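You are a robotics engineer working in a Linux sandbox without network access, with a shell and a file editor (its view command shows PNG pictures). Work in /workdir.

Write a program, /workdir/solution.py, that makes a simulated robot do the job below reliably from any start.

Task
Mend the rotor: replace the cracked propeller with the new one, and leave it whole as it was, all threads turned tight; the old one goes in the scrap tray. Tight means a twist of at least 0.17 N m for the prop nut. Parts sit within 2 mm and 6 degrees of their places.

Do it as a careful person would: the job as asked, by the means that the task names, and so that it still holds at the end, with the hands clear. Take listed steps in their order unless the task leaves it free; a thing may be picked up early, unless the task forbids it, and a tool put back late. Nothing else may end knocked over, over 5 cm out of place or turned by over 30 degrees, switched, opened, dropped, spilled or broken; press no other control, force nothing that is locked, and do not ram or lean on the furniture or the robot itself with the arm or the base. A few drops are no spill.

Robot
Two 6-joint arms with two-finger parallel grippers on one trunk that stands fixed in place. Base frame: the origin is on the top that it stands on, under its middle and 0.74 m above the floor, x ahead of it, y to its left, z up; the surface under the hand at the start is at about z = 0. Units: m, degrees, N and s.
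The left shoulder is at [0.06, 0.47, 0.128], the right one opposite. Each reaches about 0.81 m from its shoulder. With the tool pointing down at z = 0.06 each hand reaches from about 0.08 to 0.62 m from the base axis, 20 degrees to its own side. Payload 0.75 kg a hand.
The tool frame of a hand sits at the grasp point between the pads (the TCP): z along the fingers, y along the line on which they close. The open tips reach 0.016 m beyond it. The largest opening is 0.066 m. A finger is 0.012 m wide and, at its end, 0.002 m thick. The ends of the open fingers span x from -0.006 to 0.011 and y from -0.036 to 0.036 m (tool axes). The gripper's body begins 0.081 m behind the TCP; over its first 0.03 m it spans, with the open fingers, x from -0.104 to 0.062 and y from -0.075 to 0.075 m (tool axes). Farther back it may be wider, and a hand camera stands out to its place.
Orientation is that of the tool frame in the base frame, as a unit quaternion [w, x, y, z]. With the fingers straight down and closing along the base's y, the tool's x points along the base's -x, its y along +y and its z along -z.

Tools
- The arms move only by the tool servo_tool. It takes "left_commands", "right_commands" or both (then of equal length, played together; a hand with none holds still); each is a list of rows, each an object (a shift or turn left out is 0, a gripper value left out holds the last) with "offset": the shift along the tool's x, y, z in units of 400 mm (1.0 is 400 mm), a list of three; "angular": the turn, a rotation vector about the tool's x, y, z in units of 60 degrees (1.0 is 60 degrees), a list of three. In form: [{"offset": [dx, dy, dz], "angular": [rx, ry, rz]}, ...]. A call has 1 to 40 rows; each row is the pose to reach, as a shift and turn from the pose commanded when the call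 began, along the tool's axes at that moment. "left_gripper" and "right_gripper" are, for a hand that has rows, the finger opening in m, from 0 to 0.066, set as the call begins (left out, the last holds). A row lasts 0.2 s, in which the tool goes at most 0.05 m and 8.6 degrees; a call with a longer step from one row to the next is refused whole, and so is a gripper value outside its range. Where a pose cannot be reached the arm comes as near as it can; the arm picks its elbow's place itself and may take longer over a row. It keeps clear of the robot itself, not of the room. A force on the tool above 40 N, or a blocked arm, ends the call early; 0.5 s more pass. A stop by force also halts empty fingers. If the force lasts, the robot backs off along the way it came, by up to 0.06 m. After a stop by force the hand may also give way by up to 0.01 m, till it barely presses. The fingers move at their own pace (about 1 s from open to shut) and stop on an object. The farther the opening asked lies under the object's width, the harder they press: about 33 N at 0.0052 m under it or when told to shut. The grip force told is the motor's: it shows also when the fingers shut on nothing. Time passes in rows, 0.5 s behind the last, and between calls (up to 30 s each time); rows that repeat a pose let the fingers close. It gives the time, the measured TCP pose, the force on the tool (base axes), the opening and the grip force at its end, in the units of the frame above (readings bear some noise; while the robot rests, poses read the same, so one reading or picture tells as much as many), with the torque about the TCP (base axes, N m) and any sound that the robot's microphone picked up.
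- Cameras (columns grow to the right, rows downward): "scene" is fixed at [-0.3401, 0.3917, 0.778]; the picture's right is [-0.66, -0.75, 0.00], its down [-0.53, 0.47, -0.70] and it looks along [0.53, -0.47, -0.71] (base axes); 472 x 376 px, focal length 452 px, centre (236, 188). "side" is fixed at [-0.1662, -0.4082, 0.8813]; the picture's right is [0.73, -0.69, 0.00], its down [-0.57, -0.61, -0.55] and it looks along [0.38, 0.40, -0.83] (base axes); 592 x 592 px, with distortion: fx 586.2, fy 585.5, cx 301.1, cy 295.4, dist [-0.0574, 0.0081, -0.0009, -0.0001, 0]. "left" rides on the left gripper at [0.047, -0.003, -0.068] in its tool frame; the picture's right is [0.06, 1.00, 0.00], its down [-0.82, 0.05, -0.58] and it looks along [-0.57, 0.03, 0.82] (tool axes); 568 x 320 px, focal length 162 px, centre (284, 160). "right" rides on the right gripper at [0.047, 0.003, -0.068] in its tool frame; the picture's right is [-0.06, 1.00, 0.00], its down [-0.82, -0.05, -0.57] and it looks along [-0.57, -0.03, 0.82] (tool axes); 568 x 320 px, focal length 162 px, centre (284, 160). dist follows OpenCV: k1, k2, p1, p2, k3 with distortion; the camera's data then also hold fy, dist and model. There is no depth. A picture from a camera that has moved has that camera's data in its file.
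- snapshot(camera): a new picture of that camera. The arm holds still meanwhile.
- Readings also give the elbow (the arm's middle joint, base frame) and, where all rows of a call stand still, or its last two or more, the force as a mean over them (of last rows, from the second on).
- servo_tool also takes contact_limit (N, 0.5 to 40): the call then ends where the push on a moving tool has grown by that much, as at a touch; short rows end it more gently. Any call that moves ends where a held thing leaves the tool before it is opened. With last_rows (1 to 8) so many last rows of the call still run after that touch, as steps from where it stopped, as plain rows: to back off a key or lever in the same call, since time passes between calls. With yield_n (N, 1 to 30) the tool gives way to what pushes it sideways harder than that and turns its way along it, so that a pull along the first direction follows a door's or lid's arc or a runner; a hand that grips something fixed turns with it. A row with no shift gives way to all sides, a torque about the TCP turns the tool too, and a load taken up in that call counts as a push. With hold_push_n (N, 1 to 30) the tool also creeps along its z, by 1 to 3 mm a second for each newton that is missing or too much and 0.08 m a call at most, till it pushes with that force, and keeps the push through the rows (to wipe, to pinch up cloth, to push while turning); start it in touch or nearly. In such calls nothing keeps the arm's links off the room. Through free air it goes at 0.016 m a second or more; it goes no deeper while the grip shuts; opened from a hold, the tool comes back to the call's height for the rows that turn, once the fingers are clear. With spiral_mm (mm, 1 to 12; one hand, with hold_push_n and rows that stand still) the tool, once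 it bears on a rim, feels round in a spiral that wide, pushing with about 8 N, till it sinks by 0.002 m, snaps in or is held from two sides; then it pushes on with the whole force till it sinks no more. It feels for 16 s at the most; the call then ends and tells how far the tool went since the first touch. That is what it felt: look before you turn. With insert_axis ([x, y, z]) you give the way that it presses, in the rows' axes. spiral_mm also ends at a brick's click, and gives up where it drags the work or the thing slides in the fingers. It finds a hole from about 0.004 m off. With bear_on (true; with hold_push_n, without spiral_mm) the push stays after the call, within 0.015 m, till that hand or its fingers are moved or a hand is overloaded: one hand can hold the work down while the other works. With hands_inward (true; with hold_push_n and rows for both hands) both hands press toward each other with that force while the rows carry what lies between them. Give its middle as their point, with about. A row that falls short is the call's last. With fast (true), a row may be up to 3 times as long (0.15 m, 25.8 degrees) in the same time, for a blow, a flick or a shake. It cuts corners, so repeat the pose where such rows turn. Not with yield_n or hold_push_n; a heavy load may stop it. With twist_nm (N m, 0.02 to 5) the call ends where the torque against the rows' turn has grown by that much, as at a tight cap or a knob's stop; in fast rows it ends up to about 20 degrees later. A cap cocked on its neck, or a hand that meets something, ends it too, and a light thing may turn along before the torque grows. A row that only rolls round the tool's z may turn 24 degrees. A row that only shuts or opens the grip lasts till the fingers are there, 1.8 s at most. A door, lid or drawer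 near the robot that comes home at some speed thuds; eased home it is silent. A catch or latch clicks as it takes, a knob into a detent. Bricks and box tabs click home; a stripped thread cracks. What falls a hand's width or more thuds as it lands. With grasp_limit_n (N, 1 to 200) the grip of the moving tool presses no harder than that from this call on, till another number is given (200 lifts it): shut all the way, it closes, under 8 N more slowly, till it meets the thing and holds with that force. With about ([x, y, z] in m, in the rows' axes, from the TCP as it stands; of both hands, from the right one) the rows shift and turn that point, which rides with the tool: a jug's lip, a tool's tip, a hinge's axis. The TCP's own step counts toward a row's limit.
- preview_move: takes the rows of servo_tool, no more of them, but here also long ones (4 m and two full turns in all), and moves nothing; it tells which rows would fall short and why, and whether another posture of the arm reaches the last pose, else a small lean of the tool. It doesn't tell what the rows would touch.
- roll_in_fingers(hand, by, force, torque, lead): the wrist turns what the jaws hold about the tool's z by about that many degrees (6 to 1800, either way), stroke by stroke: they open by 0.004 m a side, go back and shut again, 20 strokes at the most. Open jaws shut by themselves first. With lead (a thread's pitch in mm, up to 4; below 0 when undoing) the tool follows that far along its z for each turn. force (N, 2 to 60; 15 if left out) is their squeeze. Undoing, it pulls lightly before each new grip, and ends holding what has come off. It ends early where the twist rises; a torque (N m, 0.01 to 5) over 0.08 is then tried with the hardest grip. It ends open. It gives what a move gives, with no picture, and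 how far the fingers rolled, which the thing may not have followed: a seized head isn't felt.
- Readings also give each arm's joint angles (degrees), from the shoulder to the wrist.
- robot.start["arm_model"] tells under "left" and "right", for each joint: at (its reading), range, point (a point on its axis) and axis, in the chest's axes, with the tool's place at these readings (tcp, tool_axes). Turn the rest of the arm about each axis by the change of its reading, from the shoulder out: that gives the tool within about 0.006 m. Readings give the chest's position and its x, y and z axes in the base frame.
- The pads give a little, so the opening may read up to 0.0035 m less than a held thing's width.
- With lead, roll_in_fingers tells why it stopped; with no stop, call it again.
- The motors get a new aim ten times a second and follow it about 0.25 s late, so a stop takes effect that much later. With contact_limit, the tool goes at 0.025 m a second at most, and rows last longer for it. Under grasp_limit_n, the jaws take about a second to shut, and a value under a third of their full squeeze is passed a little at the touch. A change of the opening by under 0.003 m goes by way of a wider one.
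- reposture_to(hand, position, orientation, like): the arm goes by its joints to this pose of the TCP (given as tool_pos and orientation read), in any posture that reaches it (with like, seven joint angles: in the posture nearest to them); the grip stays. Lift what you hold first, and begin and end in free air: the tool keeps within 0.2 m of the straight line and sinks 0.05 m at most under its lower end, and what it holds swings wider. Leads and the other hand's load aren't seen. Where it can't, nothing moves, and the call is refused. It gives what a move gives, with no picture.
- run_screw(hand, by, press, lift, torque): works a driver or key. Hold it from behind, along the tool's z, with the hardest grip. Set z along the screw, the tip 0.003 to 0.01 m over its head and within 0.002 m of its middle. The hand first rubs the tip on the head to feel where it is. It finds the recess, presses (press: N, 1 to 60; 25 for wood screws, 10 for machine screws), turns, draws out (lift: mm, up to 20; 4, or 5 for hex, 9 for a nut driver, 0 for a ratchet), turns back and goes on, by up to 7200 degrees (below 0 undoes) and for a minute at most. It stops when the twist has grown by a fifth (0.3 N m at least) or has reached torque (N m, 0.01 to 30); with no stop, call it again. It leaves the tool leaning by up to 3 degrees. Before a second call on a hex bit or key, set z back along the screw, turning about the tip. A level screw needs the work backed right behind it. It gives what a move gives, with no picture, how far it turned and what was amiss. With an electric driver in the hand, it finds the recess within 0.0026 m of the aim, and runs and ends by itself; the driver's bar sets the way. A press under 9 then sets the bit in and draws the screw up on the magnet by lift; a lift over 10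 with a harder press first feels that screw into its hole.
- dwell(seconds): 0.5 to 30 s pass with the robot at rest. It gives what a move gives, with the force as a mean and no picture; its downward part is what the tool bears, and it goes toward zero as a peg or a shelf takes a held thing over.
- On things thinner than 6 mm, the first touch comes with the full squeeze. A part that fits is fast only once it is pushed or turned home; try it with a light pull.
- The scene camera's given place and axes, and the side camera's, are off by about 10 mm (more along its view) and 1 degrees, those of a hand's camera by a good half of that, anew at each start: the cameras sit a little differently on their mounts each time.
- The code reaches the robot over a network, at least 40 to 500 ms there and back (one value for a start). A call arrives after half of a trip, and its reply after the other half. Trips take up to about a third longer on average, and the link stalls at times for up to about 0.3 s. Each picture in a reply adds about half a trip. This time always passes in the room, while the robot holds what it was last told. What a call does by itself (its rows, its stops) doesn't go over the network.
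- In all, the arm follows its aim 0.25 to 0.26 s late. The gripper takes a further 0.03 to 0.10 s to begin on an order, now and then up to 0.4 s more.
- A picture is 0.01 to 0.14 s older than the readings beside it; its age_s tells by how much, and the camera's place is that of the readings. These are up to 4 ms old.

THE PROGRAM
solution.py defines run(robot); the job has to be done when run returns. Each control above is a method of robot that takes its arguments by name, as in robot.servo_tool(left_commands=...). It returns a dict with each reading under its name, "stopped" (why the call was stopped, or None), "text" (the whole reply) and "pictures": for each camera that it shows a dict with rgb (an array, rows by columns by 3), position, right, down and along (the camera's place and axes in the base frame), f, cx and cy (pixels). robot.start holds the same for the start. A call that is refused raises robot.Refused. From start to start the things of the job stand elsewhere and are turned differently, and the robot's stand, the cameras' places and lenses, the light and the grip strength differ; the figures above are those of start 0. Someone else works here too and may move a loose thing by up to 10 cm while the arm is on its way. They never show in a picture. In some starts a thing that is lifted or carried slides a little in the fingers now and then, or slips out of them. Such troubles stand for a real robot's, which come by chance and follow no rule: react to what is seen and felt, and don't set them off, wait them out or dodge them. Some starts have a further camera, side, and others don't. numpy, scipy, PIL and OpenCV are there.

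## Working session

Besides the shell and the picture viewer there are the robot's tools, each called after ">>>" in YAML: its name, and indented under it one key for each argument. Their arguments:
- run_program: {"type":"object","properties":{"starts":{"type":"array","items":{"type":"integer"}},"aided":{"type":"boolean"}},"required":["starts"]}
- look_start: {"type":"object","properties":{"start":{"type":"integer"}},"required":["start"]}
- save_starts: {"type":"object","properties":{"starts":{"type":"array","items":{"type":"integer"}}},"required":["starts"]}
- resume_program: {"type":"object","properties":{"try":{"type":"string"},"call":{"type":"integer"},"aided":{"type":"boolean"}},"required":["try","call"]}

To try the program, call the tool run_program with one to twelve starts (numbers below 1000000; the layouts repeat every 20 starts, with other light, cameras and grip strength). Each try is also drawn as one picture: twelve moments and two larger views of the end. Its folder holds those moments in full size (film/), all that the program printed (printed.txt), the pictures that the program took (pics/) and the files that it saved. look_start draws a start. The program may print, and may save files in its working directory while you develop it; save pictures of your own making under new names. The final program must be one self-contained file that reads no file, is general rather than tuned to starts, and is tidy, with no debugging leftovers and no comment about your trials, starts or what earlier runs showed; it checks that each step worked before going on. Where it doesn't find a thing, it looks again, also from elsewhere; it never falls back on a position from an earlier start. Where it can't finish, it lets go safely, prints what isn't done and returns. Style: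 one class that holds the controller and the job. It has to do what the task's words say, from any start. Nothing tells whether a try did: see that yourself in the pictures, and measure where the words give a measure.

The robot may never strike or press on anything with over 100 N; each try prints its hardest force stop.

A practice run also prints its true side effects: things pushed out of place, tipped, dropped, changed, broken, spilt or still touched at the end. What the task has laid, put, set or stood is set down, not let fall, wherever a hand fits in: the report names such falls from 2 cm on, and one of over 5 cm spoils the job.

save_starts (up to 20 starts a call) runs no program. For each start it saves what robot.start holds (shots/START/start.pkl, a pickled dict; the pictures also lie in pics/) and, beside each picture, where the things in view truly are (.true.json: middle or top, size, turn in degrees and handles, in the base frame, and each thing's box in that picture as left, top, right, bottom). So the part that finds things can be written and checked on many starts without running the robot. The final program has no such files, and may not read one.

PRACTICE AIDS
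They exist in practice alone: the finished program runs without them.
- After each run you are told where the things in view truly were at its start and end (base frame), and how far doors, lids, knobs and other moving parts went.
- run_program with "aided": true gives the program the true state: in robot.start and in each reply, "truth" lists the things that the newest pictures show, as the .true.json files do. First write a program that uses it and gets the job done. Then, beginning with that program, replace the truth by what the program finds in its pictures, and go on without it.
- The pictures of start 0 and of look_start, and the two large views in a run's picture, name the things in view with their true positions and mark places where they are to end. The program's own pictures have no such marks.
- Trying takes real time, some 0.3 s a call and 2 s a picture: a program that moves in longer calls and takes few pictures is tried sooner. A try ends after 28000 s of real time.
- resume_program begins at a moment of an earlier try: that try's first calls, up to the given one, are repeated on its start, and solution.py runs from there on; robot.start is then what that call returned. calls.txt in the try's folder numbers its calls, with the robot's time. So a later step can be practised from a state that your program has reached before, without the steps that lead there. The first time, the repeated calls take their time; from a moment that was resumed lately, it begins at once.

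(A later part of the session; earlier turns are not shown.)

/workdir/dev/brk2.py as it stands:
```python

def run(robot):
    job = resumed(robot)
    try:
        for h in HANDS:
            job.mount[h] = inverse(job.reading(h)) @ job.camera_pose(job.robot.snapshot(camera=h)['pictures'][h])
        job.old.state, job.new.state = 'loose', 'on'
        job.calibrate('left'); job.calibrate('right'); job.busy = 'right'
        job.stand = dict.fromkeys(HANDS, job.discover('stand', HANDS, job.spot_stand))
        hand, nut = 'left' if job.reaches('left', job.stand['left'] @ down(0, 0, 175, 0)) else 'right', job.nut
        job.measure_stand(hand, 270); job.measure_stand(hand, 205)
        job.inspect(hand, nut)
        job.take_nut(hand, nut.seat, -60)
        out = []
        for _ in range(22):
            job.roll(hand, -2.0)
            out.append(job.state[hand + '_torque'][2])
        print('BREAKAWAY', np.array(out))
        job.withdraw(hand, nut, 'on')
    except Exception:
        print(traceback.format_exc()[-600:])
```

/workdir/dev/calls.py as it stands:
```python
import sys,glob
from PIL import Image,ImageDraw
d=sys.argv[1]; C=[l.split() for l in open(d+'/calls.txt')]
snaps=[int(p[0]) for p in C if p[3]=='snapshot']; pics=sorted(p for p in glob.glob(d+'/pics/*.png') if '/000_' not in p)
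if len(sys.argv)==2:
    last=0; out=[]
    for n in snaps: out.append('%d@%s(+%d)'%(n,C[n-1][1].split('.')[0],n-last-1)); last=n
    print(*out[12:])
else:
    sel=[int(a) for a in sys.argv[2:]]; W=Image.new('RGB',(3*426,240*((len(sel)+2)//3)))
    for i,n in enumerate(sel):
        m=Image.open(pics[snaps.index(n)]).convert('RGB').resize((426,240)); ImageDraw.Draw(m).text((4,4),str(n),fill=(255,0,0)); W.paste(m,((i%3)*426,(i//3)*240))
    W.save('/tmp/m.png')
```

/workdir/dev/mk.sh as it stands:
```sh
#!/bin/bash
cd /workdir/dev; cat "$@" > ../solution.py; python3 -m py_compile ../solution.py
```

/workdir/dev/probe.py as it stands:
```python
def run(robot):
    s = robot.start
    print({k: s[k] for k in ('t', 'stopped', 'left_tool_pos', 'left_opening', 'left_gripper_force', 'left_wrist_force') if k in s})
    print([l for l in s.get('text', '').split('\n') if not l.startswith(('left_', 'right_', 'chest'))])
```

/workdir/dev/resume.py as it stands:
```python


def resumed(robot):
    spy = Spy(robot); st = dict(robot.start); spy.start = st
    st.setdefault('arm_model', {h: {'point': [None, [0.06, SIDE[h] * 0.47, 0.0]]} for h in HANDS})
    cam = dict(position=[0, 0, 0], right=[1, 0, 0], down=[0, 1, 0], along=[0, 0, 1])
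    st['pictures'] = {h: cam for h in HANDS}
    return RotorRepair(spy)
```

>>> resume_program:
  try: "runs/074_start1319"
  call: 240
  aided: true

```text
start 1319: the program ran to its end; ended at 324 s after 0 calls; force stops 0; side effects: rotor washer is still touched; picture: runs/080_start1319/film.png
truly, at the start (base frame, m): new propeller middle [0.0, -0.274, 0.007], turned 79.0 degrees; prop washer middle [0.15, 0.01, 0.13], turned -90.0 degrees; prop nut middle [0.15, 0.01, 0.144], turned -90.0 degrees; cracked propeller middle [0.15, 0.01, 0.119], turned -90.0 degrees; scrap tray top [0.205, 0.26, 0.004], turned -90.0 degrees; leaflet middle [0.406, -0.159, 0.133], turned -98.0 degrees; peg board middle [0.18, -0.23, 0.008], turned -90.0 degrees; scrap tray middle [0.205, 0.26, 0.014], turned -90.0 degrees
truly, at the end (base frame, m): new propeller middle [0.15, 0.01, 0.119], turned 90.0 degrees; prop washer middle [0.265, 0.085, 0.005], turned -96.0 degrees; prop nut middle [0.255, 0.143, 0.01], turned 151.0 degrees; cracked propeller middle [0.202, 0.26, 0.011], turned 0.0 degrees; scrap tray top [0.205, 0.26, 0.004], turned -90.0 degrees; scrap tray middle [0.205, 0.26, 0.014], turned -90.0 degrees; leaflet middle [0.406, -0.159, 0.133], turned -98.0 degrees; peg board middle [0.18, -0.23, 0.008], turned -90.0 degrees
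{'t': 324.4, 'stopped': None, 'left_tool_pos': [0.2701, 0.0869, 0.0153], 'left_opening': 0.03, 'left_gripper_force': 33.0, 'left_wrist_force': [-0.8, 2.4, 9.6]}
['t: 324.4', "left joints allow a turn about the tool's z of: [250.0, -90.0]"]
```

```bash
cd /workdir; cp dev/final_v7.py solution.py; md5sum solution.py
```

```text
ac4ea9d0df7e049dba0c760e43030900  solution.py
```

```bash
cd /workdir; cp dev/probe.py solution.py
```

```text
(no output)
```

>>> resume_program:
  try: "runs/074_start1319"
  call: 276
  aided: true

```text
start 1319: the program ran to its end; ended at 363 s after 0 calls; force stops 0; side effects: rotor nut is still touched; picture: runs/081_start1319/film.png
truly, at the start (base frame, m): new propeller middle [0.0, -0.274, 0.007], turned 79.0 degrees; prop washer middle [0.15, 0.01, 0.13], turned -90.0 degrees; prop nut middle [0.15, 0.01, 0.144], turned -90.0 degrees; cracked propeller middle [0.15, 0.01, 0.119], turned -90.0 degrees; scrap tray top [0.205, 0.26, 0.004], turned -90.0 degrees; leaflet middle [0.406, -0.159, 0.133], turned -98.0 degrees; peg board middle [0.18, -0.23, 0.008], turned -90.0 degrees; scrap tray middle [0.205, 0.26, 0.014], turned -90.0 degrees
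truly, at the end (base frame, m): new propeller middle [0.15, 0.01, 0.119], turned 90.0 degrees; prop washer middle [0.341, 0.158, 0.005], turned 125.0 degrees; prop nut middle [0.257, 0.143, 0.01], turned 145.0 degrees; cracked propeller middle [0.202, 0.26, 0.011], turned 0.0 degrees; scrap tray top [0.205, 0.26, 0.004], turned -90.0 degrees; scrap tray middle [0.205, 0.26, 0.014], turned -90.0 degrees; leaflet middle [0.406, -0.159, 0.133], turned -98.0 degrees; peg board middle [0.18, -0.23, 0.008], turned -90.0 degrees
{'t': 362.6, 'stopped': None, 'left_tool_pos': [0.2567, 0.1418, 0.0323], 'left_opening': 0.0272, 'left_gripper_force': 33.0, 'left_wrist_force': [-0.4, -0.5, 6.0]}
['t: 362.6', "left joints allow a turn about the tool's z of: [160.0, -190.0]"]
```

>>> resume_program:
  try: "runs/074_start1319"
  call: 294
  aided: true

```text
start 1319: the program ran to its end; ended at 382 s after 0 calls; force stops 0; side effects: rotor nut is still touched; rotor nut does not stay where it was left; picture: runs/082_start1319/film.png
truly, at the start (base frame, m): new propeller middle [0.0, -0.274, 0.007], turned 79.0 degrees; prop washer middle [0.15, 0.01, 0.13], turned -90.0 degrees; prop nut middle [0.15, 0.01, 0.144], turned -90.0 degrees; cracked propeller middle [0.15, 0.01, 0.119], turned -90.0 degrees; scrap tray top [0.205, 0.26, 0.004], turned -90.0 degrees; leaflet middle [0.406, -0.159, 0.133], turned -98.0 degrees; peg board middle [0.18, -0.23, 0.008], turned -90.0 degrees; scrap tray middle [0.205, 0.26, 0.014], turned -90.0 degrees
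truly, at the end (base frame, m): new propeller middle [0.15, 0.01, 0.119], turned 90.0 degrees; prop washer middle [0.341, 0.158, 0.005], turned 125.0 degrees; prop nut middle [0.153, 0.008, 0.157], turned 135.0 degrees; cracked propeller middle [0.202, 0.26, 0.011], turned 0.0 degrees; scrap tray top [0.205, 0.26, 0.004], turned -90.0 degrees; peg board middle [0.18, -0.23, 0.008], turned -90.0 degrees; leaflet middle [0.406, -0.159, 0.133], turned -98.0 degrees; scrap tray middle [0.205, 0.26, 0.014], turned -90.0 degrees
{'t': 381.7, 'stopped': None, 'left_tool_pos': [0.1523, 0.0063, 0.1785], 'left_opening': 0.0272, 'left_gripper_force': 33.0, 'left_wrist_force': [1.2, -6.7, 16.4]}
['t: 381.7', "left joints allow a turn about the tool's z of: [160.0, -180.0]"]
```

```bash
cd /workdir; cp dev/final_v7.py solution.py; md5sum solution.py
```

```text
ac4ea9d0df7e049dba0c760e43030900  solution.py
```

```bash
cd /workdir/dev; ./mk.sh head.py job.py dbg.py resume.py brk2.py; tail -n 2 ../runs/073_start1303/calls.txt ../runs/074_start1318/calls.txt
```

```text
==> ../runs/073_start1303/calls.txt <==
371 558.4 s servo_tool
372 561.9 s servo_tool

==> ../runs/074_start1318/calls.txt <==
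387 575.1 s servo_tool
388 578.6 s servo_tool
```

>>> resume_program:
  try: "runs/073_start1303"
  call: 372
  aided: true

```text
start 1303: the program ran to its end; ended at 618 s after 55 calls; force stops 0; side effects: none; picture: runs/083_start1303/film.png
truly, at the start (base frame, m): new propeller middle [0.229, -0.357, 0.013], turned 68.0 degrees; prop washer middle [0.2, 0.01, 0.13], turned -90.0 degrees; prop nut middle [0.2, 0.01, 0.144], turned -90.0 degrees; cracked propeller middle [0.2, 0.01, 0.119], turned -90.0 degrees; scrap tray top [0.255, 0.26, 0.004], turned -90.0 degrees; leaflet middle [0.534, -0.101, 0.133], turned -90.0 degrees; peg board middle [0.173, -0.288, 0.008], turned -82.0 degrees; scrap tray middle [0.255, 0.26, 0.014], turned -90.0 degrees
truly, at the end (base frame, m): new propeller middle [0.2, 0.01, 0.119], turned 90.0 degrees; prop washer middle [0.2, 0.01, 0.13], turned 159.0 degrees; prop nut middle [0.2, 0.01, 0.144], turned 132.0 degrees; cracked propeller middle [0.25, 0.261, 0.011], turned -2.0 degrees; scrap tray top [0.255, 0.267, 0.004], turned -90.0 degrees; peg board middle [0.173, -0.288, 0.008], turned -82.0 degrees; scrap tray middle [0.255, 0.267, 0.014], turned -90.0 degrees; leaflet middle [0.534, -0.101, 0.133], turned -90.0 degrees
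BREAKAWAY [-0.33 -0.36 -0.37 -0.37 -0.38 -0.33 -0.25 -0.23 -0.18 -0.18 -0.15 -0.06 -0.15 -0.05 -0.05 -0.04 -0.05 -0.07  0.   -0.04 -0.03 -0.06]
```

>>> resume_program:
  try: "runs/074_start1318"
  call: 388
  aided: true

```text
start 1318: the program ran to its end; ended at 630 s after 53 calls; force stops 0; side effects: none; picture: runs/084_start1318/film.png
truly, at the start (base frame, m): new propeller middle [0.134, -0.208, 0.013], turned 56.0 degrees; prop washer middle [0.15, 0.01, 0.13], turned -90.0 degrees; prop nut middle [0.15, 0.01, 0.144], turned -90.0 degrees; cracked propeller middle [0.15, 0.01, 0.119], turned -90.0 degrees; scrap tray top [0.205, 0.26, 0.004], turned -90.0 degrees; leaflet middle [0.465, -0.056, 0.133], turned -83.0 degrees; scrap tray middle [0.205, 0.26, 0.014], turned -90.0 degrees; peg board middle [0.117, -0.241, 0.008], turned -83.0 degrees
truly, at the end (base frame, m): new propeller middle [0.15, 0.01, 0.119], turned 89.0 degrees; prop washer middle [0.15, 0.01, 0.13], turned -97.0 degrees; prop nut middle [0.15, 0.01, 0.144], turned -151.0 degrees; cracked propeller middle [0.207, 0.258, 0.011], turned -1.0 degrees; scrap tray top [0.205, 0.26, 0.004], turned -90.0 degrees; scrap tray middle [0.205, 0.26, 0.014], turned -90.0 degrees; peg board middle [0.117, -0.241, 0.008], turned -83.0 degrees; leaflet middle [0.465, -0.056, 0.133], turned -83.0 degrees
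BREAKAWAY [-0.35 -0.4  -0.31 -0.34 -0.31 -0.27 -0.24 -0.27 -0.18 -0.21 -0.16 -0.12 -0.12 -0.1  -0.05 -0.05 -0.04 -0.07 -0.02 -0.05 -0.05  0.  ]
```

```bash
cd /workdir; cp dev/final_v7.py solution.py; md5sum solution.py
```

```text
ac4ea9d0df7e049dba0c760e43030900  solution.py
```

```bash
cd /workdir; for d in runs/073_* runs/074_*; do echo -n "${d#runs/} "; python3 dev/calls.py $d | grep -oE '\(\+[0-9]+\)' | tr -d '(+)' | awk '$1>6{printf "%s ",$1; n++} END{print " | stages", n}'; done; cmp solution.py runs/074_start1319/solution.py && echo same-as-tested; grep -nE "open\(|pickle|truth|DEV|self\.note" solution.py
```

```text
073_start1300 48 11 11 11 14 10 11 24 11 9 10 64 20  | stages 13
073_start1301 43 11 13 10 15 10 13 9 10 14 10 57 20  | stages 13
073_start1302 41 11 12 12 13 23 10 12 14 10 9 12 54 17  | stages 14
073_start1303 47 10 12 10 13 10 17 9 16 10 15 55 22  | stages 13
073_start1304 59 11 16 11 15 10 12 13 10 10 9 52 24  | stages 13
073_start1305 51 11 18 12 12 14 10 13 9 11 11 12 54 15  | stages 14
073_start1306 42 11 11 10 14 10 13 12 10 11 10 49 16  | stages 13
073_start1307 54 11 14 11 15 10 12 12 10 10 13 85 17  | stages 13
073_start1308 43 11 13 11 14 10 15 11 10 10 11 56 21  | stages 13
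073_start1309 40 11 14 12 16 10 11 12 12 13 11 52 19  | stages 13
074_start1310 40 11 11 12 14 11 13 13 16 10 10 54 20  | stages 13
074_start1311 42 11 16 11 14 10 12 11 13 8 11 59 26  | stages 13
074_start1312 57 11 12 12 16 10 12 13 9 10 10 49 24  | stages 13
074_start1313 42 11 12 11 16 10 12 11 10 9 9 48 20  | stages 13
074_start1314 44 11 14 10 14 10 11 9 11 8 10 65 18  | stages 13
074_start1315 46 11 11 10 17 10 11 18 10 9 12 58 22  | stages 13
074_start1316 42 11 12 11 20 10 12 13 13 11 11 52 22  | stages 13
074_start1317 42 10 14 12 13 9 13 11 10 14 11 50 17  | stages 13
074_start1318 59 11 13 11 15 10 12 16 10 13 11 58 21  | stages 13
074_start1319 52 11 12 12 17 9 12 9 11 8 9 62 21  | stages 13
same-as-tested
```

```bash
cd /workdir; python3 dev/calls.py runs/073_start1305; L=$(python3 dev/calls.py runs/073_start1305 | grep -oE '[0-9]+@' | tr -d @ | sed -n 4,15p | tr '\n' ' '); echo $L; python3 dev/calls.py runs/073_start1305 $L
```

```text
33@42(+2) 85@141(+51) 87@144(+1) 99@159(+11) 118@182(+18) 131@197(+12) 133@200(+1) 135@202(+1) 148@222(+12) 163@238(+14) 165@243(+1) 167@244(+1) 168@244(+0) 170@246(+1) 172@249(+1) 174@250(+1) 176@253(+1) 187@268(+10) 191@275(+3) 194@278(+2) 197@283(+2) 199@284(+1) 213@298(+13) 215@301(+1) 217@303(+1) 219@306(+1) 221@309(+1) 223@311(+1) 233@324(+9) 235@325(+1) 238@328(+2) 240@330(+1) 242@331(+1) 254@343(+11) 256@346(+1) 258@348(+1) 260@349(+1) 272@363(+11) 274@364(+1) 277@367(+2) 279@369(+1) 281@370(+1) 294@383(+12) 296@386(+1) 298@388(+1) 300@389(+1) 355@514(+54) 371@529(+15)
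99 118 131 133 135 148 163 165 167 168 170 172
```

View /tmp/m.png

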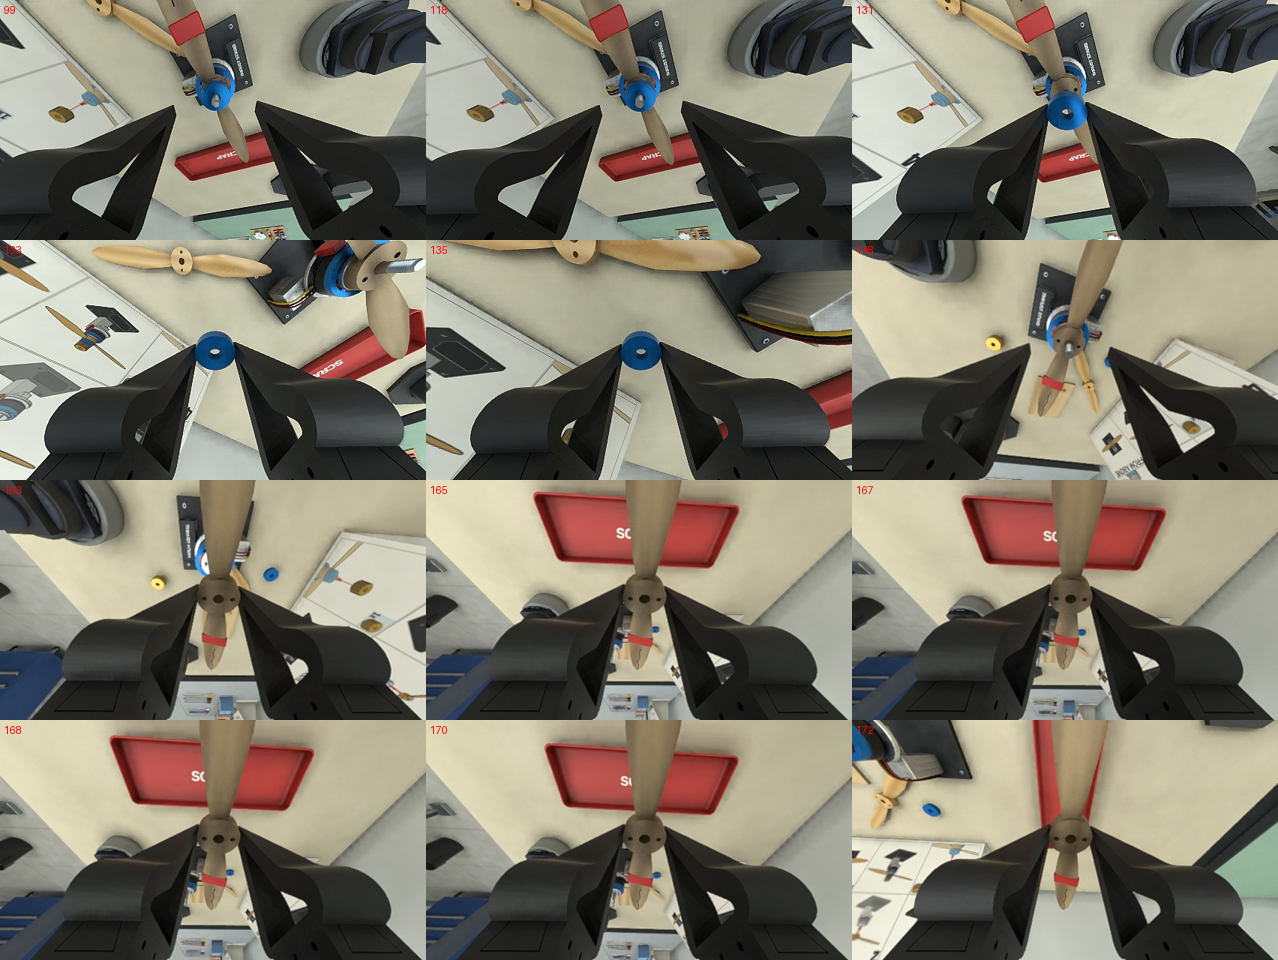

